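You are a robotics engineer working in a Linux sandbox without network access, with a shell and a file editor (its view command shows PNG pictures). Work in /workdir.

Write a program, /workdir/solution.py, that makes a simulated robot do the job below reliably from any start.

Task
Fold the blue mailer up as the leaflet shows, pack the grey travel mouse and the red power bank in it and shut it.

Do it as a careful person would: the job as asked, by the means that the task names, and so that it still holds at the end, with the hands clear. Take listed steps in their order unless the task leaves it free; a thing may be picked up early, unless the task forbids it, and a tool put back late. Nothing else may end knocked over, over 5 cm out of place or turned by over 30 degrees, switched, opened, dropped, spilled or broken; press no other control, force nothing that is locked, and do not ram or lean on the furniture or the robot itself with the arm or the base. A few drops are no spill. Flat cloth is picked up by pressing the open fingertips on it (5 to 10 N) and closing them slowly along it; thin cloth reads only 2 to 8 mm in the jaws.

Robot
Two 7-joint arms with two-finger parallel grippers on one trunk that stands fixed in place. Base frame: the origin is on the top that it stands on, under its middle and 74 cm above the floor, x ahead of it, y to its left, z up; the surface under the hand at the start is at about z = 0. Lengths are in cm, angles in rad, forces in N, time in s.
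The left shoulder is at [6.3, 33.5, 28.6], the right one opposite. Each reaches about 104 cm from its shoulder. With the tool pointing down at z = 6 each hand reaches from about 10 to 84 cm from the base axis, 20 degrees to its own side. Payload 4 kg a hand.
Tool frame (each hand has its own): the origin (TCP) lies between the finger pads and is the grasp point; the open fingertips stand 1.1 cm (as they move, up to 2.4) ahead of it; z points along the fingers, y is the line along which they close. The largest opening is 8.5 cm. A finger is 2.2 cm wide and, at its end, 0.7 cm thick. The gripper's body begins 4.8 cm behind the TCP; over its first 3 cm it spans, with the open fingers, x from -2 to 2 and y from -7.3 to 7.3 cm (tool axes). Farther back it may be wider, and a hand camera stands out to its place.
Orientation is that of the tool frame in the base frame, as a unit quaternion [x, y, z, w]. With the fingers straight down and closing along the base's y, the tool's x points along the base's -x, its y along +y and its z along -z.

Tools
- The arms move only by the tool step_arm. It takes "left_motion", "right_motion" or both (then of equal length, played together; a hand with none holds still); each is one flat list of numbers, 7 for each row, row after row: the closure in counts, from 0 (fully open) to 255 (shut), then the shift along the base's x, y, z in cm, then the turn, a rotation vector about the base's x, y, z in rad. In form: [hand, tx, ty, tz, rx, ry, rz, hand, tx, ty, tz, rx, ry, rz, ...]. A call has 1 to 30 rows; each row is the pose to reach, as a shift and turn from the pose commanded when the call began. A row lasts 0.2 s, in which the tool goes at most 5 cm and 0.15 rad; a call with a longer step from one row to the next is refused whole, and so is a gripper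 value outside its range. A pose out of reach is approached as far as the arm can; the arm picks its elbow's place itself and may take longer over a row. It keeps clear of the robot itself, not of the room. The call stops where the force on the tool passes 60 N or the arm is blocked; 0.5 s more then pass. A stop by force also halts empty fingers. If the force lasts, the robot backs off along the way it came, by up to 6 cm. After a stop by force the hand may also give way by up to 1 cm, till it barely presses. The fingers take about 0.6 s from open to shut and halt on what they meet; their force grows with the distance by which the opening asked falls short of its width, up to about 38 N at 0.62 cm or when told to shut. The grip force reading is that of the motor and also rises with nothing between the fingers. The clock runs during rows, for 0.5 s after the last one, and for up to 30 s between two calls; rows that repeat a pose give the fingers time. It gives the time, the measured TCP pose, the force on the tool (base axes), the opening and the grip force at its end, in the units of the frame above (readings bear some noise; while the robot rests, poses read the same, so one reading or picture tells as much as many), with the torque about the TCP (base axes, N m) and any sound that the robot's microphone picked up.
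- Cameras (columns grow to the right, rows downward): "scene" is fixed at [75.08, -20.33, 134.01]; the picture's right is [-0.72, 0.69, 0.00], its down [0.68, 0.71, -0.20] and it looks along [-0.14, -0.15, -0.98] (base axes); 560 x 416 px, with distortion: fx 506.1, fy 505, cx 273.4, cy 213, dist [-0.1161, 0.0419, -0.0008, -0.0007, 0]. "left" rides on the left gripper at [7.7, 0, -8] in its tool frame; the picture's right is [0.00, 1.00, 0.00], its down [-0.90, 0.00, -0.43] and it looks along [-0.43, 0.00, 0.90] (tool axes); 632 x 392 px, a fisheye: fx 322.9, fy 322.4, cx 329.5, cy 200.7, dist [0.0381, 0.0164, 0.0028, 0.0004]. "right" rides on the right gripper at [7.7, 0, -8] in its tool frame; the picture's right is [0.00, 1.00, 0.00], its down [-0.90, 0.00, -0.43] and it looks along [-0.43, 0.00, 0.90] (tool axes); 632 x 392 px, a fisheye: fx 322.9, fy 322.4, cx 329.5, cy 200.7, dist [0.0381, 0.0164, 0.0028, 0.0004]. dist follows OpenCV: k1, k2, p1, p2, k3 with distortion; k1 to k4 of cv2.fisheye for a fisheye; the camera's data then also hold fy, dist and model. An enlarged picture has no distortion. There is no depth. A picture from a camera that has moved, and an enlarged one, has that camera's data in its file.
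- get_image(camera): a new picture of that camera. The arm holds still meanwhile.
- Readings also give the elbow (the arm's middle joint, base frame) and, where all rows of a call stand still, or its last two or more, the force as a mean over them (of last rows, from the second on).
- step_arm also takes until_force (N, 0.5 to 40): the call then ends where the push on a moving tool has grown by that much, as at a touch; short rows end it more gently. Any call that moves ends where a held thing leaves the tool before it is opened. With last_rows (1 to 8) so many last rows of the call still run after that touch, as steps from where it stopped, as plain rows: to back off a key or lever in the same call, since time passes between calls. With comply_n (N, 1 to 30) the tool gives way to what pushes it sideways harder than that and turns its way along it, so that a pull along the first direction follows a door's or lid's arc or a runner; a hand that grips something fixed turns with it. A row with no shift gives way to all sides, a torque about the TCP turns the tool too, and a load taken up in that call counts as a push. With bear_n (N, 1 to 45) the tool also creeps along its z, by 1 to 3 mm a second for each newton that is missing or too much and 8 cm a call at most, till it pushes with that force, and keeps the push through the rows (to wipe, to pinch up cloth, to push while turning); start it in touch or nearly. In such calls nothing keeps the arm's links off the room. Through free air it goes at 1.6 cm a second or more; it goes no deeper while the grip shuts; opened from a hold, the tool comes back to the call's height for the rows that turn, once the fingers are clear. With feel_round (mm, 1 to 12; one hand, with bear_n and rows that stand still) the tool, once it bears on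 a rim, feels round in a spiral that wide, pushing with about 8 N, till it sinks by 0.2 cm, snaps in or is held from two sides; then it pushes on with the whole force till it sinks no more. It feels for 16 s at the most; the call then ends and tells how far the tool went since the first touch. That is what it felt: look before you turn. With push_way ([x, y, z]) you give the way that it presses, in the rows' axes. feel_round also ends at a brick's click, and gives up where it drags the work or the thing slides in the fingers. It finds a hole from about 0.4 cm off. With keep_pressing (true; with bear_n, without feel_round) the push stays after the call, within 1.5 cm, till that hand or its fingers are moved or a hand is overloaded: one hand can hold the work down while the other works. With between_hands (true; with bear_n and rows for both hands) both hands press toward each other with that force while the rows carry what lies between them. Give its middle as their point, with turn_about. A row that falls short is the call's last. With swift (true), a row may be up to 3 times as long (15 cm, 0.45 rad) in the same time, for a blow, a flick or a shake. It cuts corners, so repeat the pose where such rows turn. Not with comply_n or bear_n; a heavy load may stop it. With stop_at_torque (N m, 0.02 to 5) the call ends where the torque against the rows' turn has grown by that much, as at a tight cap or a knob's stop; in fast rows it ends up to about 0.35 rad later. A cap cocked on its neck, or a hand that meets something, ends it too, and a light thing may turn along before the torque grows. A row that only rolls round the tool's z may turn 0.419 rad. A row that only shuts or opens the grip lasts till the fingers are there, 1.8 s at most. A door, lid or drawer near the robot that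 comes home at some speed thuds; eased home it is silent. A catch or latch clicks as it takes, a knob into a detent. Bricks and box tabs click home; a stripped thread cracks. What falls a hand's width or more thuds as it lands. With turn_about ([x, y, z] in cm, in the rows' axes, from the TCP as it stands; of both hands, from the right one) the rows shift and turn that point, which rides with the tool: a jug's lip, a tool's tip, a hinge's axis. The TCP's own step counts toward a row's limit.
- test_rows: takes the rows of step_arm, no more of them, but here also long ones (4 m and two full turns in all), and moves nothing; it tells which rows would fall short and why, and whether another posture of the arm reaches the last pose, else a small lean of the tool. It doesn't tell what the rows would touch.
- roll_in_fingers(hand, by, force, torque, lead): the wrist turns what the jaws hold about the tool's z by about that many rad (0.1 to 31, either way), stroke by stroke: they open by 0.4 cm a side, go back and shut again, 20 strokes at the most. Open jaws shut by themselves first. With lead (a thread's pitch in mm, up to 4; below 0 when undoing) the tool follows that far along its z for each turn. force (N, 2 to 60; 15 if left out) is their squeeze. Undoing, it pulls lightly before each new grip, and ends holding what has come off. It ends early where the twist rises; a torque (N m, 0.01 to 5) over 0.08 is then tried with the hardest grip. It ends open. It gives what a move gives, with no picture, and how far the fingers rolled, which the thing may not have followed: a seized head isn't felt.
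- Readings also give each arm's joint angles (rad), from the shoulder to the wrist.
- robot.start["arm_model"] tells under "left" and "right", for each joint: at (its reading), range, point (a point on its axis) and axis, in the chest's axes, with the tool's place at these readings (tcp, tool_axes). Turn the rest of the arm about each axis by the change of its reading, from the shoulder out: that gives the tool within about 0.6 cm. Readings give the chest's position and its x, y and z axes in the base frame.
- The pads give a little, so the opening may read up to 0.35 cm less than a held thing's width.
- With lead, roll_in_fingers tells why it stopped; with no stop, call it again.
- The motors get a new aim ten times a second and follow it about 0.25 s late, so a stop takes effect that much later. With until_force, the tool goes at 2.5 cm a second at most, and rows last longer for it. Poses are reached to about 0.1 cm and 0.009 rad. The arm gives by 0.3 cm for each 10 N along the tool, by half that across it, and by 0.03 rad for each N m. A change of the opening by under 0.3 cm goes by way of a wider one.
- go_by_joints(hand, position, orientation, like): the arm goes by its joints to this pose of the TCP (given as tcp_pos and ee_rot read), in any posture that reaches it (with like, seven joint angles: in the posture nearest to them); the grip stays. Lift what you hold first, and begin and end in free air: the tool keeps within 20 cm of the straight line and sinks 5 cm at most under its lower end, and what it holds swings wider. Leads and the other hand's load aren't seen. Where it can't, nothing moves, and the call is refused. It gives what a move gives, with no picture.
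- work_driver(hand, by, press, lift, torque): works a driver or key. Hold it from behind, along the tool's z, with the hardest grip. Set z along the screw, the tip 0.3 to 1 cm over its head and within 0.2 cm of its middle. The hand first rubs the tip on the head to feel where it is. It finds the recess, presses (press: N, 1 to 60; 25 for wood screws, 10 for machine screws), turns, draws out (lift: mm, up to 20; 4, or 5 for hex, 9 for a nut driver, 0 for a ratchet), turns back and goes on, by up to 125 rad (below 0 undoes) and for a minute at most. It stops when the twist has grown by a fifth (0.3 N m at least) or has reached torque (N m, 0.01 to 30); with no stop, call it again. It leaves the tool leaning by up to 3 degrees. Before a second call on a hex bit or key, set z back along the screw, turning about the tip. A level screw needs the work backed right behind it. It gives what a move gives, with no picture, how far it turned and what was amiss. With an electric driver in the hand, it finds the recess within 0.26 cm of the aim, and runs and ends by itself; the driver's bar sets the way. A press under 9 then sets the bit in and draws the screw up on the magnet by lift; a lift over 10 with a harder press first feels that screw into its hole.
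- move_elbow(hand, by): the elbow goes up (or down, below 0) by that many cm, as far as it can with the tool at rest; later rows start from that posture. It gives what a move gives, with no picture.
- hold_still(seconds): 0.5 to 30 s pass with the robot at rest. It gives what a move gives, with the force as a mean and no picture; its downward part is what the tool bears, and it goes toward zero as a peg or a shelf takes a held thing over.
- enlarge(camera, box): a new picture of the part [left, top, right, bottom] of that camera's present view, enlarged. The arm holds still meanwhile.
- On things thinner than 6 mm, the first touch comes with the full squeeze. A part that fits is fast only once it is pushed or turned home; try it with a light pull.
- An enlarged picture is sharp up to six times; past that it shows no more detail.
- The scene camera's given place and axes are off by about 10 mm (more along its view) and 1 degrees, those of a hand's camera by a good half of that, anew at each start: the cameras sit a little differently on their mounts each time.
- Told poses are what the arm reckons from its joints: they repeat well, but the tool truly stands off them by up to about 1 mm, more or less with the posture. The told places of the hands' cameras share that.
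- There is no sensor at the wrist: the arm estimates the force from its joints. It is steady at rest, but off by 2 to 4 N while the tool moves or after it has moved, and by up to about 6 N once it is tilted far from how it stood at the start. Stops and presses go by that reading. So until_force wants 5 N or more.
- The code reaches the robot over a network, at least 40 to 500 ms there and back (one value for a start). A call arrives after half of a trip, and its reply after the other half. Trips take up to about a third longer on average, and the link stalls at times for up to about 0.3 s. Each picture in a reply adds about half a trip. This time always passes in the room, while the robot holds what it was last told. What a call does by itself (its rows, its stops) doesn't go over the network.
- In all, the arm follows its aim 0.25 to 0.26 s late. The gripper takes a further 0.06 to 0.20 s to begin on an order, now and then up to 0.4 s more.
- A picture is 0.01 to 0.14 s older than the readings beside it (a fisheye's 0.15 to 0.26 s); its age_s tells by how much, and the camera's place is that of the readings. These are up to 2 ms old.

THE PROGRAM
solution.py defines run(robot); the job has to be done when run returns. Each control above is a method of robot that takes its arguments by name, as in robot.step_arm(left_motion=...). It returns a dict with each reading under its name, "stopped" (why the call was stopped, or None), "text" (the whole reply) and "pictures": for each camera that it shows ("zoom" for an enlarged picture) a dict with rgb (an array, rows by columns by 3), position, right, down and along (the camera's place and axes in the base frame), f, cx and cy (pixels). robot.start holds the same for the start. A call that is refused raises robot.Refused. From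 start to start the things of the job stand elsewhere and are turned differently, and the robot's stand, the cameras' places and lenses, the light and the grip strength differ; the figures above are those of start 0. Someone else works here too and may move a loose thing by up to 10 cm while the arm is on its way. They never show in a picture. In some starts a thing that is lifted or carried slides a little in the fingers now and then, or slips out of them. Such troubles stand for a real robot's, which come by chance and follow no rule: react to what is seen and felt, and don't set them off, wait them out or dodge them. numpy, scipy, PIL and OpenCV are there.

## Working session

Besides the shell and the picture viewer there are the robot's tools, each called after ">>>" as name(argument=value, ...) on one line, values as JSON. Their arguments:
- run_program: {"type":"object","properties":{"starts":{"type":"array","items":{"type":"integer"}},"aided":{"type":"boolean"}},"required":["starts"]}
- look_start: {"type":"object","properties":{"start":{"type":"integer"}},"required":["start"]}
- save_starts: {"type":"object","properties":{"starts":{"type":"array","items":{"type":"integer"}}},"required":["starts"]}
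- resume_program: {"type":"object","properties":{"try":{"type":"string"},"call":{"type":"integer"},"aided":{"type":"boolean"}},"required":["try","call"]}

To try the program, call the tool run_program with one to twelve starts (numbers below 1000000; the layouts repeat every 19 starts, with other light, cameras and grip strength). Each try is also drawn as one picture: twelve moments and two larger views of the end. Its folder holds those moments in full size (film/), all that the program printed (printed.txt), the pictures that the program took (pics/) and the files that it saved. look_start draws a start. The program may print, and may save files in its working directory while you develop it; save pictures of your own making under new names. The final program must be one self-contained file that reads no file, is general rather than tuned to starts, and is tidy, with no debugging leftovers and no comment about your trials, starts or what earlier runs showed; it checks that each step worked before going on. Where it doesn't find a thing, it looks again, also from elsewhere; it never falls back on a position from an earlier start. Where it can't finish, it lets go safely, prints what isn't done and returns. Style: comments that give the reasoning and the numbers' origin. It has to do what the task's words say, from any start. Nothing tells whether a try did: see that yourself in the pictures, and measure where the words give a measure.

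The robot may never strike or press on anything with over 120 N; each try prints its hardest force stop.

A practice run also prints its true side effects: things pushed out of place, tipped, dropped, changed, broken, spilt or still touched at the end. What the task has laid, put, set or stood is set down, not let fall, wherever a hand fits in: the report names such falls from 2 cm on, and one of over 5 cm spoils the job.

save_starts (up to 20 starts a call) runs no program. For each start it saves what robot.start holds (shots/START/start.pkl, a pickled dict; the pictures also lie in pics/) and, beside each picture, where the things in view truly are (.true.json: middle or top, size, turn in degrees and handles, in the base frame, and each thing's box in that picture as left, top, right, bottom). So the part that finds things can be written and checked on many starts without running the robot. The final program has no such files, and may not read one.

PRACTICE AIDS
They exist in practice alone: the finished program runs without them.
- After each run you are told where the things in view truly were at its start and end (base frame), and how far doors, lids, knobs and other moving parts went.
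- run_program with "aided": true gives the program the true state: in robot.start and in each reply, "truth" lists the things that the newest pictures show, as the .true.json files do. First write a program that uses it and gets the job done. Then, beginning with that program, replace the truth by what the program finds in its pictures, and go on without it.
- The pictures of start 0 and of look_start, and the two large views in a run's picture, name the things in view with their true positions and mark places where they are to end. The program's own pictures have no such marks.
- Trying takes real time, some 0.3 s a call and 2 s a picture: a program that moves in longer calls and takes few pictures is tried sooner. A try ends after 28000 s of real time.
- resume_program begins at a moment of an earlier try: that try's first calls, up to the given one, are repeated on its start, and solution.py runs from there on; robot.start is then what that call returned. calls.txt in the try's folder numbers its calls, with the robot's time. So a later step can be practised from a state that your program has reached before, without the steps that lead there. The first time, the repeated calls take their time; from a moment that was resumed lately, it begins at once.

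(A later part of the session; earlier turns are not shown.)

```bash
cd /workdir; echo == 21; awk '/packing the red/{f=1} f' runs/059_start21/log.txt | head -32 | cut -c1-190; for s in 20 22 30 32 34; do echo $s $(grep "^STEP" runs/059_start$s/log.txt | sed 's/.*: //; s/ the / /g; s/ at / /; s/ hand//' | cut -c1-22| tr '\n' '|'); done
```

```text
== 21
STEP call 234 t529 elbow 0: packing the red power bank
FIND 237 red power bank 0.1s 30.3,-32.7 y72 true 29.9,-32.5,0.9 y252 t0
  238 lead:1  M0.3,-0.0,0.2 y-0 t0 |R -18.9,-2.9,30.0 F1,-0,2 g6.6 s-0 r17
  240 lead:1  M0.3,-0.0,0.2 y-0 t0 |R -6.5,16.5,9.8 F2,1,2 g6.6 s33 r15
FIND 242 red power bank 0.1s 30.0,-32.4 y73 true 29.9,-32.5,0.9 y252 t0
  243 lead:1  M0.3,-0.0,0.2 y-0 t0 |R -6.1,16.7,3.8 F1,1,0 g6.6 s34 r11
  244 lead:1  M0.3,-0.0,0.2 y-0 t0 |R -6.1,16.7,0.8 F1,2,1 g4.2 s35 r11
    >> right hand out of reach, approached as far as the arm can: row 30 (row 30: joint 5, 7 at its end (1 is at the shoulder); short by 0.7 cm and 0.105 rad)
    >> right hand out of reach, approached as far as the arm can: row 1 (row 1: joint 5, 7 at its end (1 is at the shoulder); short by 0.6 cm and 0.105 rad)
    >> right hand out of reach, approached as far as the arm can: row 1 (row 1: joint 5, 7 at its end (1 is at the shoulder); short by 0.6 cm and 0.105 rad)
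    >> right hand out of reach, approached as far as the arm can: row 1 (row 1: joint 5, 7 at its end (1 is at the shoulder); short by 0.6 cm and 0.105 rad)
    >> right hand out of reach, approached as far as the arm can: row 1 (row 1: joint 5, 7 at its end (1 is at the shoulder); short by 0.6 cm and 0.105 rad)
    >> right hand out of reach, approached as far as the arm can: row 1 (row 1: joint 5, 7 at its end (1 is at the shoulder); short by 0.6 cm and 0.105 rad)
  250 lead:1  M0.3,-0.0,0.2 y-0 t0 |R -20.9,-2.1,2.8 F1,-0,2 g4.2 s4 r-1
  251 let_go:9  M0.3,-0.0,0.2 y-0 t0 |R -19.5,-0.2,18.6 F2,1,1 g6.2 s6 r-0
    >> right hand out of reach, approached as far as the arm can: row 1 (row 1: joint 5, 7 at its end (1 is at the shoulder); short by 0.7 cm and 0.122 rad)
    >> right hand out of reach, approached as far as the arm can: row 1 (row 1: joint 5, 7 at its end (1 is at the shoulder); short by 0.7 cm and 0.122 rad)
    >> right hand out of reach, approached as far as the arm can: row 1 (row 1: joint 5, 7 at its end (1 is at the shoulder); short by 0.7 cm and 0.122 rad)
    >> right hand out of reach, approached as far as the arm can: row 1 (row 1: joint 5, 7 at its end (1 is at the shoulder); short by 0.7 cm and 0.122 rad)
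    >> right hand out of reach, approached as far as the arm can: row 1 (row 1: joint 5, 7 at its end (1 is at the shoulder); short by 0.7 cm and 0.122 rad)
    >> right hand out of reach, approached as far as the arm can: row 1 (row 1: joint 5, 7 at its end (1 is at the shoulder); short by 0.6 cm and 0.105 rad)
  257 settle:2  M0.3,-0.0,0.2 y-0 t0 |L 19.0,-3.0,21.9 F-1,-1,0 g4.0 s18 r44 |R -19.1,-0.4,18.5 F-0,-0,2 g5.3 s5 r-0
  258 let_go:9  M0.3,-0.0,0.2 y-0 t0 |R -17.8,1.5,34.3 F1,1,1 g5.3 s8 r-1
    >> right hand out of reach, approached as far as the arm can: row 1 (row 1: joint 5, 7 at its end (1 is at the shoulder); short by 2.2 cm and 0.14 rad)
    >> right hand out of reach, approached as far as the arm can: row 1 (row 1: joint 5, 7 at its end (1 is at the shoulder); short by 1.9 cm and 0.122 rad)
    >> right hand out of reach, approached as far as the arm can: row 1 (row 1: joint 5, 7 at its end (1 is at the shoulder); short by 1.8 cm and 0.122 rad)
    >> right hand out of reach, approached as far as the arm can: row 1 (row 1: joint 5, 7 at its end (1 is at the shoulder); short by 1.8 cm and 0.122 rad)
    >> right hand out of reach, approached as far as the arm can: row 1 (row 1: joint 5, 7 at its end (1 is at the shoulder); short by 1.1 cm and 0.087 rad)
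    >> right hand out of reach, approached as far as the arm can: row 1 (row 1: joint 5, 7 at its end (1 is at the shoulder); short by 1.0 cm and 0.087 rad)
  264 settle:2  M0.3,-0.0,0.2 y-0 t0 |L 19.0,-3.0,22.0 F-1,0,2 g4.0 s17 r44 |R -17.9,0.6,32.2 F3,2,0 g4.8 s-3 r-1
    >> right hand out of reach, approached as far as the arm can: row 1 (row 1: joint 5, 7 at its end (1 is at the shoulder); short by 1.1 cm and 0.087 rad)
    >> right hand out of reach, approached as far as the arm can: row 1 (row 1: joint 5, 7 at its end (1 is at the shoulder); short by 1.5 cm and 0.105 rad)
20 finding mailer|sliding mailer to tabl|folding front wall|folding back wall|turning mailer to arms|folding ears right|folding ears left|raising outer wall lef|raising outer wall rig|rolling inner wall rig|rolling inner wall lef|creasing tuck flap|creasing lid wing left|creasing lid wing righ|packing grey travel mo|packing grey travel mo|packing grey travel mo|packing red power bank|packing red power bank|shutting lid|None|
22 finding mailer|sliding mailer to tabl|folding front wall|folding back wall|turning mailer to arms|folding ears right|folding ears left|raising outer wall lef|raising outer wall rig|rolling inner wall rig|pressing wall right ho|rolling inner wall lef|creasing tuck flap|creasing lid wing left|creasing lid wing righ|packing grey travel mo|packing grey travel mo|packing grey travel mo|packing red power bank|packing red power bank|shutting lid|None|
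30 finding mailer|sliding mailer to tabl|folding front wall|folding back wall|turning mailer to arms|folding ears right|folding ears left|raising outer wall lef|raising outer wall rig|rolling inner wall rig|rolling inner wall lef|creasing tuck flap|creasing lid wing left|creasing lid wing righ|packing grey travel mo|packing grey travel mo|packing grey travel mo|packing red power bank|packing red power bank|shutting lid|None|
32 finding mailer|sliding mailer to tabl|folding front wall|folding back wall|turning mailer to arms|folding ears right|folding ears left|raising outer wall lef|raising outer wall rig|rolling inner wall rig|rolling inner wall lef|creasing tuck flap|creasing lid wing left|creasing lid wing righ|packing grey travel mo|packing grey travel mo|packing grey travel mo|packing red power bank|packing red power bank|shutting lid|None|
34 finding mailer|sliding mailer to tabl|folding front wall|folding back wall|turning mailer to arms|folding ears right|folding ears left|raising outer wall lef|raising outer wall rig|rolling inner wall rig|rolling inner wall lef|creasing tuck flap|creasing lid wing left|creasing lid wing righ|packing grey travel mo|packing grey travel mo|packing grey travel mo|packing red power bank|packing red power bank|shutting lid|shutting lid|None|
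```

```bash
cd /workdir; awk '/shutting the lid/{f=1} f' runs/059_start34/log.txt | cut -c1-170; awk '/rolling the inner wall at the right/{f=1} f' runs/059_start22/log.txt | awk '/^STEP/{n++} n<3' | grep -v settle| cut -c1-150; for s in 20 21 30 32 34; do echo $s $(awk '/rolling the inner wall at the right/{f=1} f' runs/059_start$s/log.txt | awk '/^STEP/{n++} n<2' | grep -o "ease\|[bf]w=[0-9]*\|row=[0-9]*\|lwt=[0-9]*\|click\|r[fb]e=[0-9]*\|roll_wall:[34][0-9]" | tr '\n' ' '); done
```

```text
STEP call 247 t524 elbow 0: shutting the lid
  249 shut_lid:19  |L 0.0,7.2,3.6 F-0,-1,-0 g5.0 s42 r37
  250 shut_lid:22  |R -0.1,7.1,21.0 F-0,-0,-0 g6.5 s-1 r33
  251 shut_lid:23 l=32 tf=87 |R -0.1,0.3,14.7 F2,-1,3 g6.5 s-3 r38
  252 shut_lid:25 l=82 tf=61 M0.2,-0.6,0.2 y-0 t0 |R -0.1,-4.1,7.1 F0,1,2 g7.1 s-3 r41
  253 shut_lid:28 l=86 tf=48 M0.2,-0.6,0.2 y-0 t0 |R -0.1,-3.9,6.5 F1,4,13 g7.4 s-3 r42
  254 shut_lid:29 l=50 tf=53 M0.2,-0.6,0.2 y-0 t0 |R -0.1,-4.1,12.6 F-0,-0,-1 g7.1 s-3 r45
  255 shut_lid:30  M0.2,-0.6,0.2 y-0 t0 |L 10.0,14.0,25.0 F2,0,1 g5.0 s33 r25 |R -12.0,-2.0,21.9 F-0,-0,-1 g7.1 s-2 r50
  256 settle:2  M0.2,-0.6,0.2 y-0 t0 |L 19.0,-3.0,22.0 F2,-2,1 g4.0 s45 r45 |R -19.1,-3.0,22.0 F0,-1,-1 g4.0 s-19 r33
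LOOK 260 [[164, 153], [129, 101], [134, 109]] 0.3s err -0.25,-0.23 y0.1 tf 48/53 liw 98/94
STEP call 260 t566 elbow -19: shutting the lid
  262 shut_lid:19  M0.3,0.2,0.2 y-0 t0 |L -0.1,7.2,3.5 F2,-1,0 g5.1 s42 r37
  263 shut_lid:22  M0.3,0.2,0.2 y-0 t0 |R -0.1,-2.8,13.7 F0,-1,-0 g6.5 s-6 r45
  264 shut_lid:23 tf=84 M0.2,0.4,0.2 y-1 t0 |R -0.1,-1.8,11.2 F-0,-3,1 g6.6 s-6 r41
  265 shut_lid:25 l=82 tf=97 M0.3,-0.5,0.2 y-1 t0 |R -0.1,-4.1,7.1 F-0,2,4 g7.1 s-6 r43
  266 shut_lid:28 l=91 tf=88 M0.3,-0.5,0.2 y-1 t0 |R -0.1,-4.2,6.3 F0,-1,6 g7.2 s-6 r43
  267 shut_lid:29  M0.3,-0.5,0.2 y-1 t0 |R -0.1,-4.1,12.6 F-0,-0,-1 g7.0 s-6 r47
  268 shut_lid:30  M0.3,-0.5,0.2 y-1 t0 |L 10.0,14.1,25.0 F1,-2,0 g5.1 s33 r25 |R -12.0,-2.0,22.0 F1,-1,-0 g7.0 s-4 r52
  269 settle:2  M0.3,-0.5,0.2 y-1 t0 |L 18.9,-3.0,22.0 F2,-1,2 g4.1 s46 r46 |R -19.0,-3.0,22.0 F0,-1,-2 g4.0 s-25 r33
LOOK 273 [[160, 147], [141, 113], [136, 119]] 0.2s err -0.27,0.03 y0.6 liw 98/94
STEP call 273 t608 elbow -20: None
STEP call 117 t281 elbow -17: rolling the inner wall at the right hand
  118 press_ears:12  |L 9.8,-0.0,6.9 F0,0,2 g6.7 s-7 r57
  119 press_ears:13 bw=68 fw=74 |L 9.7,-0.1,6.4 F-1,0,7 g6.8 s-7 r59
  120 press_ears:14 bw=90 fw=91 row=33 |L 9.7,-0.2,4.8 F-1,-2,10 g2.0 s-4 r48
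  121 press_ears:16 rfe=87 |L 9.6,-0.2,4.5 F1,-2,17 g2.1 s-4 r49
  122 ease:2  |L 9.6,0.3,4.1 F3,-1,18 g3.4 s-2 r44
  123 ease:2  |L 9.6,0.6,4.2 F3,-0,20 g3.5 s-1 r39
LOOK 126 [[109, 100], [17, 13], [153, 144]] 0.4s err -0.12,-0.01 y0.0 rbe 103/89 row 41/33 lfe 83/71 low 31/41
  127 roll_wall:19 low=32 |R -25.9,0.0,1.1 F-1,1,1 g0.0 s7 r27
  128 roll_wall:20 lbe=89 low=84 lfe=89 |R -10.7,0.1,8.2 F-2,1,-0 g0.0 s-2 r26
  129 roll_wall:28 low=90 lwt=14 liw=11 |R -9.4,0.1,7.3 F-4,1,2 g3.2 s-1 r32
  130 roll_wall:28 lwt=69 liw=18 |R -8.1,0.1,5.2 F-1,0,2 g4.9 s4 r42
    >> stopped in row 10 (right hand): the held thing left the tool; the commanded pose is now the measured one
  132 roll_wall:28 lwt=98 rbe=89 liw=55 |R -8.6,0.0,2.5 F3,2,2 g3.0 s14 r32
  133 roll_wall:35 lwt=82 liw=86 |R -9.1,-0.1,1.6 F8,0,5 g2.0 s13 r32
  134 roll_wall:37 lwt=69 liw=111 |R -9.6,-0.0,1.4 F1,2,6 g0.9 s14 r32
  135 roll_wall:41  |R -9.6,-0.3,0.3 F-0,4,27 g0.9 s13 r32
  136 roll_wall:44  M-0.2,0.2,0.7 y-0 t3 |R -9.6,0.0,1.3 F0,-2,-5 g1.0 s14 r31
  137 roll_wall:45  M-0.2,0.2,0.7 y-0 t3 |L 9.6,0.0,4.3 F0,0,22 g2.3 s-3 r48
  138 roll_wall:46  |R -9.7,-0.1,0.3 F-2,7,29 g0.9 s13 r31
  139 leave_wall:2 lwt=72 liw=107 M-0.2,0.2,0.4 y-0 t1 |R -7.6,0.1,8.0 F1,-1,-1 g5.0 s14 r34
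  140 leave_wall:7  M-0.2,0.2,0.4 y-0 t1 |R -13.0,-3.0,16.0 F-0,-0,-1 g5.0 s13 r49
  141 roll_wall:49 lwt=75 rbe=82 rfe=82 liw=104 |L 10.2,0.2,15.7 F-1,-0,1 g1.9 s-2 r34
LOOK 145 [[227, 221], [191, 161], [175, 166]] 0.8s err -0.12,-0.01 y-0.9 bw 83/91 rbe 102/82 lbe 85/90 lwt 50/75 liw 66/104
STEP call 145 t340 elbow -14: pressing the wall at the right hand home
  146 press_home:3 bw=83 fw=86 |R -9.6,0.0,1.6 F-1,0,0 g0.9 s14 r31
    >> heard: click, click
  147 press_home:5 lwt=80 liw=100 |R -9.6,-0.3,0.3 F0,3,27 g0.9 s13 r31
  148 leave_wall:2  M0.3,0.2,0.2 y-0 t0 |R -8.6,0.0,8.0 F-1,1,-1 g3.0 s15 r34
  149 leave_wall:4  M0.3,0.2,0.2 y-0 t0 |R -9.6,-0.0,7.0 F-1,1,2 g0.0 s15 r34
  150 leave_wall:5  M0.3,0.2,0.2 y-0 t0 |R -9.6,-0.1,6.6 F-0,6,19 g0.0 s15 r33
  151 leave_wall:7 rwt=1 M0.3,0.2,0.2 y-0 t0 |R -13.1,-3.0,16.0 F0,1,-0 g2.6 s13 r48
LOOK 155 [[225, 220], [180, 154], [177, 155]] 0.5s err -0.13,-0.05 y-0.2 fw 94/86 rbe 102/82 low 94/90
20 bw=73 fw=78 bw=89 fw=86 row=28 row=32 ease ease fw=90 lwt=13 lwt=78 lwt=99 roll_wall:35 lwt=74 click click roll_wall:41 lwt=83 roll_wall:49
21 bw=66 fw=72 bw=88 row=28 fw=90 bw=91 row=22 ease row=24 ease bw=84 rfe=84 lwt=14 lwt=76 lwt=91 roll_wall:35 lwt=71 click click roll_wall:41 lwt=82 roll_wall:49 row=29
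30 fw=80 bw=73 fw=86 bw=90 row=30 ease ease fw=91 row=23 lwt=14 rfe=85 lwt=78 row=26 lwt=99 roll_wall:35 lwt=74 roll_wall:37 click click roll_wall:41 lwt=83 lwt=86 roll_wall:49 row=29
32 bw=65 bw=87 row=24 fw=90 bw=91 ease ease row=18 lwt=14 lwt=78 lwt=99 roll_wall:35 lwt=71 click click roll_wall:41 lwt=84 roll_wall:49 rfe=85 row=28
34 bw=67 fw=73 bw=89 row=28 fw=86 ease ease bw=87 fw=91 rfe=86 lwt=12 lwt=78 lwt=99 roll_wall:35 lwt=72 click click roll_wall:41 lwt=84 roll_wall:49
```

```bash
cd /workdir; wc -l src/*.py; cat mk.sh; cat src/f_fold.py
```

```text
  161 src/a_geom.py
  102 src/b_arm.py
  133 src/c_hands.py
  238 src/d_eyes.py
   84 src/e_sight.py
  525 src/f_fold.py
  295 src/g_pack.py
   82 src/h_job.py
 1620 total
# usage: [S=runs/NNN_startK/mark_123] [TRUST=1] [STOP=word] sh mk.sh [final]
if [ "$1" = final ]; then cat src/*.py > solution.py; else
{ cat src/*.py; if [ -n "$S" ]; then echo "STATE = '$(base64 -w0 $S.pkl)'"; else echo "STATE = None"; fi; echo "LIMIT = ${LIMIT:-35}; TRUST = ${TRUST:-0}; STOP = '$STOP'"; cat dev/hook.py; } > solution.py; fi; python3 -m py_compile solution.py
# ------------------------------------------------------------------------------- folding

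# Creases spring back to about half of the angle that they were bent to, so each is overbent.
# With the wall in the way of its ears, 148 degrees is as far as a long wall goes.
WALL_OVERBEND, EAR_OVERBEND, TUCK_OVERBEND = 148, 165, 110

# Places for the work, as x along the table's edge, y in from it, and heading against it. Both
# arms reach them with room in their joints. In the first, the right hand gets under the lid
# from the side. In the second, the mailer's ends face the two arms.
BACK_FOLD_PLACE, WORK_PLACE = (-47, 11, -12), (-48, 15.5, -40)


def outer_face(fold, name, x, y, axes):
    """The pose in which shut fingertips (2.2 by 1.4 cm) touch a panel's outer face."""
    normal = placed(fold)[name][0][:, 2]
    depth = CARD / 2 + 1.1 * abs(normal @ axes[:, 0]) + 0.7 * abs(normal @ axes[:, 1])
    return spot(fold, name, x, y) - normal * depth, axes, 0


def pushing(name, angle, x, y, axes):
    """The same for a panel that hangs on the floor and stands at `angle`."""
    return outer_face({name: angle}, name, x, y, axes)


def backed(pose, distance, gap=None):
    """A pose drawn back along its fingers, maybe with another opening."""
    return pose[0] - distance * pose[1][:, 2], pose[1], pose[2] if gap is None else gap


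def raised(pose, height):
    return pose[0] + Z * height, pose[1], pose[2]


def astride(s, height, gap):
    """The fingers straight down on either side of an end wall, the outer one touching it."""
    return vec(s * (10.05 - max(gap, 1) / 2), 0, height), leaning(0, X, -Y), gap


class Folder:
    """The steps of the leaflet. Each begins and ends with both hands clear of the mailer."""

    def __init__(self, robot):
        self.hands = Hands(robot)
        self.eyes = Eyes(robot, self.hands)
        self.move = self.hands.move
        self.box = self.table = None
        self.fold = dict.fromkeys(CREASES, 0.0)
        self.work_place = WORK_PLACE
        self.latched, self.silent = set(), set()    # the ends that stand; those whose tabs weren't heard
        self.creased = set()                        # the lid's flaps, once they were seen to keep their angle

    # ---- looking

    def place(self, box):
        self.box = self.hands.frame = box

    def on_table(self, x, y, heading):
        return Frame(self.table.outward((x, y, 0)), self.table.yaw + heading)

    def lies_at(self, x, y, heading):
        wanted = self.on_table(x, y, heading)
        return np.linalg.norm(self.box.origin - wanted.origin) < 3.5 and abs(wrapped(self.box.yaw - wanted.yaw)) < 8

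    def vantage(self, s):
        """Where a hand waits, with its camera on the mailer."""
        if self.fold['wall', 1] > 25:
            return vec(s * 19, -3, 22), leaning(32, s * X, -Y), 4
        if s > 0:
            return vec(20, -2, 22), leaning(35, X, -X), 4
        return vec(-5, 14, 25), leaning(15, Y, -Y), 4

    def rolled_vantage(self, s, roll):
        """The vantage pose, with the camera rolled from the side away from the arm's shoulder."""
        tip, axes, _ = self.vantage(s)
        away = (tip - self.box.inward(self.hands.arms[s].shoulder)) * (1, 1, 0)
        return tip, pointing(axes[:, 2], rot(Z, roll) @ away), FULL

    def look(self, expected=None, stand_back=True):
        """Measure the mailer; `expected` holds the angles that the last step should have left.

        Without `stand_back` the hands stay at their work, and may hide too much for a measure.
        """
        expected = expected or {}
        self.fold.update(expected)
        for s in self.latched:
            self.fold.update({**UPRIGHT, ('ear', s, 1): 90, ('ear', s, -1): 90,
                              ('outer', s): 90, ('top', s): 82, ('inner', s): 98})
        known = [name for name in CREASES for s in self.latched
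                 if name in UPRIGHT or name[:2] in (('ear', s), ('outer', s), ('top', s), ('inner', s))]
        known += self.creased
        for attempt in range(3 if stand_back else 1):
            if stand_back:
                self.hands.settle({s: backed(self.vantage(s), 5 * attempt) for s in ENDS})
            views = self.eyes.all_views(self.box.outward((0, 4, 4)))
            seen = self.eyes.read_mailer(views, self.box, self.fold, set(expected) - set(known), known)
            if seen:
                self.place(seen[0])
                self.fold = seen[1]
                return
        if stand_back:
            raise Trouble('the mailer is not to be made out in the pictures')

    def survey(self):
        """Find the blank and the table's edge, and true up the cameras on the blank's outline."""
        eyes, outline = self.eyes, self.eyes.outline
        spread = np.r_[10, 10, 10, np.zeros(len(CREASES))]
        views = [eyes.view(camera, picture) for camera, picture in self.hands.now.get('pictures', {}).items()]
        views = views or [eyes.take(camera) for camera in eyes.fixes]
        state = outline.find_blank(views)
        state, tally = outline.fit(views, state, spread, eyes.fixes, calibrate=True)
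        if tally[:, 1].sum() < 100:
            raise Trouble('the flat mailer is not to be seen')
        self.place(Frame(state[:2], state[2]))
        # Only views rolled against each other tell a camera's own offset from the blank's place.
        for s in ENDS:
            self.hands.travel(s, self.rolled_vantage(s, -55))
        near = eyes.all_views(self.box.outward((0, 8, 0)), 40)
        self.move({s: [self.rolled_vantage(s, 35)] for s in ENDS}, turn=0.14)
        near += eyes.all_views(self.box.outward((0, 8, 0)), 40)
        state, tally = outline.fit(near, state, spread, eyes.fixes, calibrate=True)
        if np.any(tally[:, 1] + 10 < 0.75 * tally[:, 0]):
            raise Trouble('the views of the flat mailer disagree')
        self.place(Frame(state[:2], state[2]))
        self.table = find_table_edge(near, self.box)
        if self.table is None:
            raise Trouble("the table's edge is not to be seen")
        return near + views[:1]

    # ---- holding

    def pinch_front(self, s, lean=25):
        """Take the front wall between the fingers of hand s; gives the grip's pose."""
        # The arms don't reach a wall that leans far out; the jaws stand it up a little as they shut.
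        self.fold['wall', -1] = np.clip(70, self.fold['wall', -1], self.fold['wall', -1] + 10)
        wall = placed(self.fold)['wall', -1][0]
        grip = (spot(self.fold, ('wall', -1), s * 3.5, -9.25),
                pointing(wall @ rot(Z, s * lean) @ Y, wall @ (-s * X)), 0)
        self.move({s: [raised(backed(grip, 6, 4), 6), backed(grip, 5, 4), backed(grip, 0, 4), grip, grip]})
        self.check_card(s, 'the fingers missed the front wall')
        return grip

    def check_card(self, s, complaint):
        if not CARD - 0.18 < self.hands.opening(s) < CARD + 0.3:
            raise Trouble(complaint)

    def release_front(self, s, grip):
        self.move({s: [backed(grip, 0, 4), backed(grip, 0, 4), backed(grip, 5, 4), raised(backed(grip, 6, 4), 6)]})

    def carry(self, pose, place):
        """Bring the mailer, which the left hand holds in `pose`, over a new place."""
        self.move({1: [pose]}, step=1, carrying=True)
        self.place(self.on_table(*place))
        try:
            self.move({1: [pose]}, step=1.5, turn=0.05, carrying=True)
            self.check_card(1, 'the mailer slipped out of the fingers')
        except Trouble:
            # It lies under the hand, wherever that has got to.
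            tcp, axes = self.hands.measured(1)
            yaw = bearing((axes @ pose[1].T)[:, 0])
            self.place(Frame(tcp + axes[:, 2] * tip_ahead(0) - rot(Z, yaw) @ pose[0], yaw))
            raise

    def hold_end(self, s):
        """Hand s pinches its rolled wall. It leans to the front, out of the lid wing's way."""
        grip = (vec(s * 9.5, -2.5, 3), leaning(20, -Y, -Y), 0)
        beside = (vec(s * 16, -5, 14), leaning(20, s * X - Y, -Y), 3.5)
        self.move({s: [beside, backed(grip, 6, 3.5), backed(grip, 0, 3.5), grip, grip, backed(grip, -0.4)]})
        if self.hands.opening(s) < 0.5:
            raise Trouble('the fingers missed the end wall')
        return [grip, backed(grip, 0, 3), backed(grip, 0, 3), backed(grip, 6, 3), beside]

    def overbend(self, s, name, x, y, axes):
        """Bend a long wall to WALL_OVERBEND. The arm gives under the load, so it is asked for more."""
        def felt():
            tip, held, _ = self.hands.pose(s, measured=True)
            return min(np.arange(100, 170, 0.5), key=lambda angle: abs(
                (pushing(name, angle, x, y, held)[0] - tip) @ placed({name: angle})[name][0][:, 2]))

        asked = WALL_OVERBEND
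        for _ in range(4):
            self.move({s: [pushing(name, asked, x, y, axes)]}, step=0.5)
            short = WALL_OVERBEND - felt()
            if short < 1.5 or np.linalg.norm(self.hands.force(s)) > 28:
                break
            asked += min(1.5 * short, 8)

    # ---- step 2 of the leaflet: the long walls

    def overhang(self):
        """How far the point at which a finger gets under the front wall is beyond the table."""
        return -self.table.inward(self.box.outward((5, -11, 0)))[1]

    def at_edge(self):
        """Whether the front wall can be got at: over the edge, and within the left arm's reach."""
        return (self.overhang() > 2.2 and self.table.inward(self.box.origin)[0] > -64
                and -3 < wrapped(self.box.yaw - self.table.yaw) < 15)

    def slide_to_edge(self):
        """No finger gets under flat card, so its front wall is pushed out over the table's edge.

        A fingertip stands behind each side flap, next to the back ear: the two steer the blank.
        """
        start = self.box
        heading = np.clip(wrapped(start.yaw - self.table.yaw), 2, 10)
        x, y, _ = self.table.inward(start.origin)
        end = self.on_table(max(x, -61), min(y, -3.5 - (rot(Z, heading) @ vec(5, -11, 0))[1]), heading)
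        # Leaning toward the left arm's side, so that both reach; the tips' low edges skim the table.
        touch = {1: (vec(17.0, 6.25, 1.1 * sin(30) - 0.08), leaning(30, X, -X), 0),
                 -1: (vec(-15.9, 7.1, 0.7 * sin(15) - 0.08), leaning(15, X, -Y), 0)}
        behind = {s: (pose[0] + vec(s * 0.5, 0.9, 0), pose[1], 0) for s, pose in touch.items()}
        self.move({s: [raised(behind[s], 10), raised(behind[s], 1.5)] for s in ENDS})
        self.move({s: [behind[s]] for s in ENDS}, step=0.5)
        count = math.ceil((np.linalg.norm(end.origin - start.origin) + 0.3 * abs(wrapped(end.yaw - start.yaw))) / 0.8)
        ways = {s: [touch[s]] for s in ENDS}
        for t in np.arange(1, count + 1) / count:
            there = Frame(start.origin + t * (end.origin - start.origin), start.yaw + t * wrapped(end.yaw - start.yaw))
            for s, (tip, axes, _) in touch.items():
                ways[s].append((start.inward(there.outward(tip)), start.axes.T @ there.axes @ axes, 0))
        self.move(ways, step=1.5)
        self.place(end)
        self.move({s: [raised(behind[s], 1), raised(behind[s], 10)] for s in ENDS})
        self.look()

    def fold_front(self):
        """The right hand holds the floor down; the left comes up under the front wall."""
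        wall = ('wall', -1)
        hold = (vec(3, 3.5, -0.1), leaning(30, Y, -Y), FULL)
        low, high = (pointing(-vec(0.67, -0.74 * sin(deg), 0.74 * cos(deg)), -X) for deg in (42, 30))
        self.move({-1: [raised(hold, 4)], 1: [(vec(7, -17, 13), high, 0)]})
        self.move({-1: [hold]}, step=0.5)
        self.move({1: [(vec(5, -16, -3), low, 0)]})
        self.move({1: [(vec(5, y, z), low, 0) for y, z in ((-11.3, -2.9), (-11, 0), (-10.3, 1.5), (-9, 2.8), (-7, 3.8))]
                   + [pushing(wall, angle, 5, -10.6, high) for angle in (100, 120, 140)]}, step=0.7)
        self.overbend(1, wall, 5, -10.6, high)
        self.move({1: [pushing(wall, angle, 5, -10.6, high) for angle in range(140, 59, -20)]
                   + [(vec(5, -13, 4), low, 0)]}, step=1.5)
        self.move({-1: [raised(hold, 12)], 1: [(vec(8, -14, 14), high, 0)]})
        self.look({wall: 80})

    def fold_back(self):
        """The left hand lifts the blank by its front wall, so that the right gets under the lid."""
        wall, hinge = ('wall', 1), vec(0, -WALL_Y, 0)
        level = leaning(80, rot(Z, 5) @ -X, -Y)
        # The folded crease is soft: under the blank's weight it opens to about 28 degrees, and to
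        # less once it is tired. Holding the wall lower than that keeps the lid's end up.
        low = np.clip(0.6 * self.fold['wall', -1] - 28, 10, 20)
        grip = self.pinch_front(1, lean=35)

        def tipped(angle, height):
            return raised(swung(grip, hinge, X, self.fold['wall', -1] - angle), height)

        # 8 cm up, the blank passes over whatever lies flat on the table.
        self.carry(tipped(low, 8), BACK_FOLD_PLACE)
        self.move({-1: [(vec(-13, 25.5, 22), leaning(35, -X, -Y), 0), (vec(-12, 25.5, 10), leaning(65, -X, -Y), 0)]})
        self.move({-1: [(vec(-11, 25.5, 5.7), level, 0), (vec(-5, 25.5, 5.7), level, 0)]})
        self.move({1: [tipped(*how) for how in ((35, 3), (50, 1.5), (70, 0.5), (93, 0))]},
                  step=0.7, carrying=True)
        self.check_card(1, 'the mailer slipped out of the fingers')
        self.release_front(1, tipped(93, 0))
        # Then it holds the right side flap down, which the lid doesn't sweep over.
        hold = (vec(14.7, 1.3, 0.1), leaning(50, X, -X), 6)
        above = (vec(17, 0, 14), leaning(40, X, -X), 6)
        self.move({1: [above, raised(hold, 5)]})
        self.move({1: [hold]}, step=0.5)
        self.move({-1: [pushing(wall, angle, -5, 25.5, level) for angle in (30, 45, 60)]
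                   + [pushing(wall, angle, -4.5, 25.5, leaning(lean, -X, -Y))
                      for angle, lean in ((75, 75), (90, 70), (105, 65))]}, step=1.5)
        # The finger slides down to the wall itself, or the lid's crease would bend instead.
        steep = leaning(55, rot(Z, -30) @ -X, rot(Z, -30) @ -Y)
        self.move({-1: [pushing(wall, 118, -4, 24, steep), pushing(wall, 122, -4, 11, steep)]}, step=1.5)
        self.move({-1: [pushing(wall, angle, -4, 11, steep) for angle in (130, 140)]}, step=0.7)
        self.overbend(-1, wall, -4, 11, steep)
        self.move({-1: [pushing(wall, 140, -4, 11, steep), pushing(wall, 122, -4, 11, steep),
                        pushing(wall, 110, -6, 16, steep), (vec(-14, 11, 12), steep, 0),
                        (vec(-22, 9, 14), steep, 0)]}, step=1.5)
        self.move({1: [raised(hold, 5), above]})
        self.look({wall: 72})

    def turn_to_arms(self):
        # Leaning, the hand would brush a lid wing that is folded already.
        grip = self.pinch_front(1, lean=25 if self.fold['wing', 1] < 45 else 3)
        self.carry(raised(grip, 2.5), self.work_place)
        self.move({1: [grip]}, step=1)
        self.release_front(1, grip)
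        self.look()

    # ---- step 3: the ears

    def fold_ears(self, s):
        """Hand s sweeps its two ears round, nearly flat onto their walls; the other holds the floor."""
        hold = (vec(-s * 4, -0.5, -0.2), leaning(28, -s * X, s * X), 4)
        above = (vec(-s * 12, -0.5, 14), hold[1], 4)
        axes = leaning(50, s * X, -Y)
        self.move({-s: [above, raised(hold, 4)], s: [(vec(s * 22, 0, 13), axes, 0)]})
        self.move({-s: [hold]}, step=0.7)
        for e in (1, -1):
            ear = ('ear', s, e)

            def at(angle):
                return outer_face({('wall', e): self.fold['wall', e], ear: angle}, ear, s * 13.2, e * 7.8, axes)

            # The fingertip comes down 3 cm outside the ear, however far its wall leans out.
            out = WALL_Y + 5.2 * cos(self.fold['wall', e]) + 3
            self.move({s: [(vec(s * x, e * y, z), axes, 0) for x, y, z in ((19, 3, 9), (18.5, out, 7), (13.5, out, 2))]})
            self.move({s: [at(angle) for angle in range(0, EAR_OVERBEND + 1, 15)]}, step=1)
            self.move({s: [at(140), at(115), at(90), (vec(s * 15, e * 3, 3), axes, 0),
                           (vec(s * 22, 0, 9), axes, 0)]}, step=1.5)
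        self.move({-s: [raised(hold, 1.7), above]}, step=2)
        self.look({('ear', s, 1): 83, ('ear', s, -1): 83})

    # ---- step 4: the outer walls

    @staticmethod
    def raising(s, angles):
        """Poses that push a side flap up. The fingers stay near its end till it is steep: lower
        down, its end would catch on the knuckle and bend the inner wall the wrong way."""
        return [pushing(('outer', s), angle, s * np.interp(angle, (65, 78, 86, 92), (20.5, 19, 18, 17)), 0,
                        leaning(min(70, 25 + 1.5 * angle), s * X, -Y)) for angle in angles]

    def raise_flap(self, s):
        """The other hand tips the mailer by its front wall, so that hand s gets under its flap."""
        axes = leaning(50, s * X, -Y)
        self.move({s: [(vec(s * 26, 0, 16), axes, 0), (vec(s * 26, 0, 1.2), axes, 0)]})
        grip, far = self.pinch_front(-s), vec(-s * END_X, 0, 0)
        self.move({-s: [swung(grip, far, Y, -s * 3), swung(raised(grip, 0.7), far, Y, -s * 6)]}, step=1)
        self.move({s: [(vec(s * 20.8, 0, 1.2), axes, 0)]}, step=1.5)
        self.move({-s: [raised(grip, -0.5)]}, step=0.7)
        self.move({s: self.raising(s, (18, 30, 45, 65, 78, 86, 92))}, step=1)
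        self.move({s: self.raising(s, (78, 65, 45, 28)) + [(vec(s * 25, 0, 5), leaning(65, s * X, -Y), 0)]}, step=1.5)
        self.move({s: [(vec(s * 26, 0, 17), axes, 0)], -s: [grip]})
        self.release_front(-s, grip)
        self.look({('outer', s): 42})

    # ---- step 5: the inner walls

    def press_ears(self, s):
        """Hand s presses its two ears down. That stands both long walls up, and pins the mailer.

        An ear meets the floor with its wall at 92 degrees, where the back wall and the lid's wing are
        in the way of the wall that is rolled; under 85, the ear is. The ears stick to the pads, so
        the back finger leads its ear back to about 88. Gives the pose before that, and the way off.
        """
        def on_ears(wall, depth):
            _, y, z = spot({('wall', 1): wall, ('ear', 1, 1): 90}, ('ear', 1, 1), 13.6, 10.93)
            return vec(s * 9.8, 0, z - depth), leaning(np.interp(wall, (78, 92), (0, 9)), -Y, -s * X), 2 * (y - 0.7)

        wall = float(np.clip((self.fold['wall', 1] + self.fold['wall', -1]) / 2, 60, 85))
        self.move({s: [on_ears(wall, -11), on_ears(wall, -3), on_ears(wall, -0.6)]}, step=2)
        self.move({s: [on_ears(wall, -0.6)] * 6}, bear_n=10)
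        self.move({s: [on_ears(angle, np.interp(angle, (78, 92), (0.3, 0.6)))
                       for angle in (*np.linspace(wall, 92, 5)[1:], 92)]}, step=0.5)
        self.move({s: [self.hands.pose(s)] * 4}, bear_n=20)
        upright = self.hands.pose(s)

        def ease(share):
            tip, axes, gap = self.hands.pose(s)
            self.move({s: [(tip + share * vec(0, 0.3, 0.15), rot(X, 5 * share) @ axes, gap + 0.6 * share)] * 5},
                      bear_n=20, keep_pressing=True)

        ease(1)
        ease(1)
        self.look({('wall', -1): 90, ('wall', 1): 88}, stand_back=False)
        if self.fold['wall', 1] > 91:
            ease(0.5)
        return upright, [raised(self.hands.pose(s), 6), on_ears(92, -12)]

    def roll_wall(self, s):
        """Hand s stands its flap up and rolls the inner wall over the ears till the tabs click in."""
        def rolling(top, inner, out, lean):
            # One finger keeps the outer wall upright; the other pushes the inner wall, `out` cm
            # from its crease. Starting near the crease makes the top's crease give first.
            fold = {('outer', s): 90, ('top', s): top, ('inner', s): inner}
            finger = spot(fold, ('inner', s), s * (INNER_X + out), 0, 0)
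            gap = max(1.2, (10.05 - s * finger[0]) / cos(lean))
            return finger + gap / 2 * vec(s * cos(lean), 0, -sin(lean)), leaning(lean, s * X, -Y), gap

        def spanning(outer):
            finger = spot({('outer', s): outer}, ('outer', s), s * (END_X + 4.7), 0, -0.3)
            return finger + 4 * vec(-s * cos(60), 0, sin(60)), leaning(60, s * X, -Y), 8

        upright, let_go = (None, self.hold_end(-s)) if -s in self.latched else self.press_ears(-s)
        parts = [((5, 0, 1.8, 72), (30, 0, 1.8, 65)), ((60, 0, 2, 55), (85, 5, 2.8, 40)),
                 ((95, 20, 3.3, 20), (95, 35, 4, 5), (92, 52, 4.3, 0), (90, 65, 4.4, 0))]
        axes = leaning(50, s * X, -Y)
        if self.fold['top', s] + self.fold['inner', s] < 45:
            self.move({s: [(vec(s * 26, 0, 16), axes, 0), (vec(s * 26, 0, 1.2), axes, 0)]})
            self.move({s: [(vec(s * 21.5, 0, 1.2), axes, 0)] + self.raising(s, (18, 30, 45, 65, 78, 86))}, step=1)
        else:
            # An inner wall that is bent already is taken between the open fingers.
            self.move({s: [(vec(s * 26, 0, 16), axes, 0), (vec(s * 25, 0, 5), leaning(65, s * X, -Y), 0)]})
            self.move({s: [raised(spanning(15), 1.5)] + [spanning(angle) for angle in (30, 45, 60, 75, 88)]}, step=1)
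            parts[:2] = [((85, 5, 2.8, 40),)]
        self.fold.update({('outer', s): 50, ('top', s): 20, ('inner', s): 20})
        for part in parts:
            self.move({s: [rolling(*how) for how in part]}, step=0.5)
            # The creases take up to 6 N. More, and the mailer is about to be shoved away.
            force = self.hands.force(s)
            if s * force[0] > 8.5 or force[2] > 25 or self.hands.opening(s) > self.hands.gap[s] + 1:
                raise Trouble('the inner wall jammed')
        # Squeezed by the tips, deep down, the tabs slide along the floor; a drag then seats them.
        both = self.hands.clicks + 2
        self.move({s: [astride(s, 1.3, gap) for gap in (2.9, 2.4, 1.9, 1.4, 0, 0, 0)]})
        if self.hands.opening(s) > 1.3:
            self.move({s: [astride(s, 1.3, 0)] * 4 + [astride(s, 1.6, 2.4)] * 2 + [astride(s, 1.3, 0)] * 6})
        if self.hands.opening(s) > 1.8:
            raise Trouble('the inner wall jammed')
        if self.hands.clicks < both:
            self.move({s: [astride(s, -0.9, 0)]}, step=0.3)
        if self.hands.clicks < both and upright:
            # An ear may stand too high: the other hand rights the back wall, and the drag is repeated.
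            self.move({s: [astride(s, 1.6, 0)]}, step=1)
            self.move({-s: [upright] * 5}, bear_n=20, keep_pressing=True)
            self.move({s: [astride(s, -0.9, 0)]}, step=0.3)
        held = self.hands.clicks >= both
        self.leave_wall(s, press=held)
        self.move({-s: let_go})
        self.look({('outer', s): 90, ('top', s): 80, ('inner', s): 100} if held
                  else {('outer', s): 65, ('top', s): 50, ('inner', s): 65})
        # A wall that its tabs don't hold springs back to under 65 degrees.
        if self.fold['outer', s] > 76:
            self.latched.add(s)
            if self.hands.clicks < both:
                self.silent.add(s)
        else:
            self.fold.update({('top', s): 45, ('inner', s): 45})

    def leave_wall(self, s, press):
        """Hand s lets go of its end wall, and maybe presses the wall's top down with its fingertips."""
        self.move({s: [astride(s, 1, 0), astride(s, 1, 3), astride(s, 1, 3), astride(s, 8, 3 if press else 5)]})
        if press:
            self.move({s: [astride(s, 8, 0), astride(s, 8, 0), astride(s, WALL_TOP + 0.4, 0)]})
            self.move({s: [astride(s, WALL_TOP - 0.8, 0)]}, step=0.3)
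        gap = self.hands.gap[s]
        self.move({s: [astride(s, 10, gap), (vec(s * 13, -3, 16), leaning(10, s * X, -Y), max(gap, 2.5))]})

    def press_home(self, s):
        """The tabs of a wall that stands, but didn't click, are only partly in: it is dragged and pressed again."""
        self.silent.discard(s)
        self.move({s: [(vec(s * 13, -3, 16), leaning(10, s * X, -Y), 3), astride(s, 9, 3), astride(s, 1.6, 3)]
                   + [astride(s, 1.6, 0)] * 4})
        self.move({s: [astride(s, -0.9, 0)]}, step=0.3)
        self.leave_wall(s, press=True)
        self.latched.discard(s)
        self.look({('outer', s): 90, ('top', s): 80, ('inner', s): 100})
        if self.fold['outer', s] > 76:
            self.latched.add(s)

    # ---- step 6: the lid's flaps

    def crease_tuck(self):
        """The left hand pinches the tuck flap from the side and turns it over."""
        def grip(angle, gap=0):
            fold = {**UPRIGHT, 'tuck': angle}
            flap = placed(fold)['tuck'][0]
            return spot(fold, 'tuck', 5.0, 26.3), pointing(flap @ rot(Z, 8) @ -X, flap @ -Y), gap

        let_go, now = self.hold_end(-1), max(0.0, self.fold['tuck'])
        self.move({1: [backed(grip(now, 4), 15)]})
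        self.move({1: [grip(now, 4), grip(now), grip(now)]})
        self.move({1: [grip(angle) for angle in np.linspace(now, TUCK_OVERBEND, 12)]}, step=1)
        self.move({1: [grip(angle) for angle in (95, 80, 65, 55)]
                   + [grip(55, 3), grip(55, 3), backed(grip(55, 3), 15)]}, step=2)
        self.move({-1: let_go})
        self.look({'tuck': 55})
        if 35 < self.fold['tuck'] < 75:
            self.creased.add('tuck')

    def crease_wing(self, s):
        """One open finger of hand s sweeps the wing round while the other backs the lid; then both
        press it flat. Let back slowly, it stays square to the lid."""
        wing, axes = ('wing', s), leaning(68, s * X, Z)

        def sweeping(angle, out=3.8):
            finger = spot({**UPRIGHT, wing: angle}, wing, s * (WING_X + out), 17.4, 0) + Y * 0.7 * max(0, cos(angle))
            gap = max(WALL_Y + CARD / 2 - finger[1], 0 if angle > 90 else 4.2)
            return finger + vec(s * 0.4 * sin(angle), gap / 2, 0), axes, gap

        let_go, (tip, _, gap) = self.hold_end(-s), sweeping(0)
        self.move({s: [(vec(s * 19, 3, 15), axes, gap), (vec(s * 17, 10, 13), axes, gap), (tip + 1.5 * Y, axes, gap)]})
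        self.move({s: [sweeping(angle) for angle in range(0, 166, 15)]}, step=0.7)
        self.move({s: [(sweeping(180)[0] * (1, 0, 1) + Y * 5.8, axes, 0)] * 4})
        self.move({s: [sweeping(angle, 4.2) for angle in (165, 150, 135, 120, 110, 100, 95, 90, 85, 80)]}, step=0.5)
        tip, _, gap = sweeping(80)
        self.move({s: [backed((tip - 0.5 * Y, axes, gap + 1), 12)]})
        self.move({-s: let_go})
        self.look({wing: 90})
        if self.fold[wing] > 80:
            self.creased.add(wing)

    # ---- step 7: the lid

    def shut_lid(self):
        """A fingertip of the right hand leads the tuck flap in behind the front wall, and the lid
        and its wings follow. The left hand stands behind the box, so that it can't slide away."""
        def leading(lid, tuck, lean=0, gap=6.5, behind=0.0):
            # At first the flap meets the fingertip's outer edge, later its pad's, 0.7 cm farther in.
            edge = 0.7 if lid + tuck < 90 else 0
            finger = spot({**UPRIGHT, 'lid': lid, 'tuck': tuck}, 'tuck', 0, TUCK_Y + 2.9 + edge, 0)
            finger += Y * (behind + edge)
            return finger + vec(0, cos(lean), sin(lean)) * gap / 2, leaning(lean, -Y, -X), gap

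        def pressing(lid, gap, lean=0):
            finger = spot({**UPRIGHT, 'lid': lid}, 'lid', 0, TUCK_Y - 5, 0)
            return finger - vec(0, cos(lean), sin(lean)) * gap / 2, leaning(lean, -Y, -X), gap

        # Leaning like this, both fingertips are level with the back wall and the lid clears the hand.
        axes = pointing(vec(-0.54, -0.54, -0.64), vec(-0.35, 0.84, -0.41))
        stop = [(vec(14, 8, 30), axes, 5), (vec(10, 14, 25), axes, 5), (vec(0, 11, 3.6), axes, 5), (vec(0, 7.2, 3.6), axes, 5)]
        self.creased.discard('tuck')
        self.hands.travel(1, stop[0], 30)
        self.move({1: stop[1:]})
        lid = max(0.0, self.fold['lid'])
        start = leading(lid, min(45, self.fold['tuck']))
        self.move({-1: [(vec(-16, 2, 27), start[1], start[2]), raised(start, 4), raised(start, 0.5)]})
        self.move({-1: [leading(max(lid, angle), tuck) for angle, tuck
                        in ((0, 50), (0, 65), (5, 75), (12, 78), (20, 82), (33, 92))]}, step=0.7)
        self.move({-1: [leading(43, 105, 5, 6, 0.3)]
                   + [leading(lid, tuck, 10, 5.5, 0.7) for lid, tuck in ((52, 122), (60, 118), (67, 113))]
                   + [pressing(70, 5.2, 8), pressing(73, 6.5), pressing(80, 7), pressing(86, 7)]}, step=0.5)
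        self.move({-1: [pressing(96, 7)]}, step=0.3)
        self.move({-1: [raised(pressing(90, 7), 6)]}, step=1)
        self.move({1: [stop[2], stop[1]], -1: [(vec(-12, -2, 22), start[1], 7)]})
        self.look({'lid': 90, 'tuck': 90})
```

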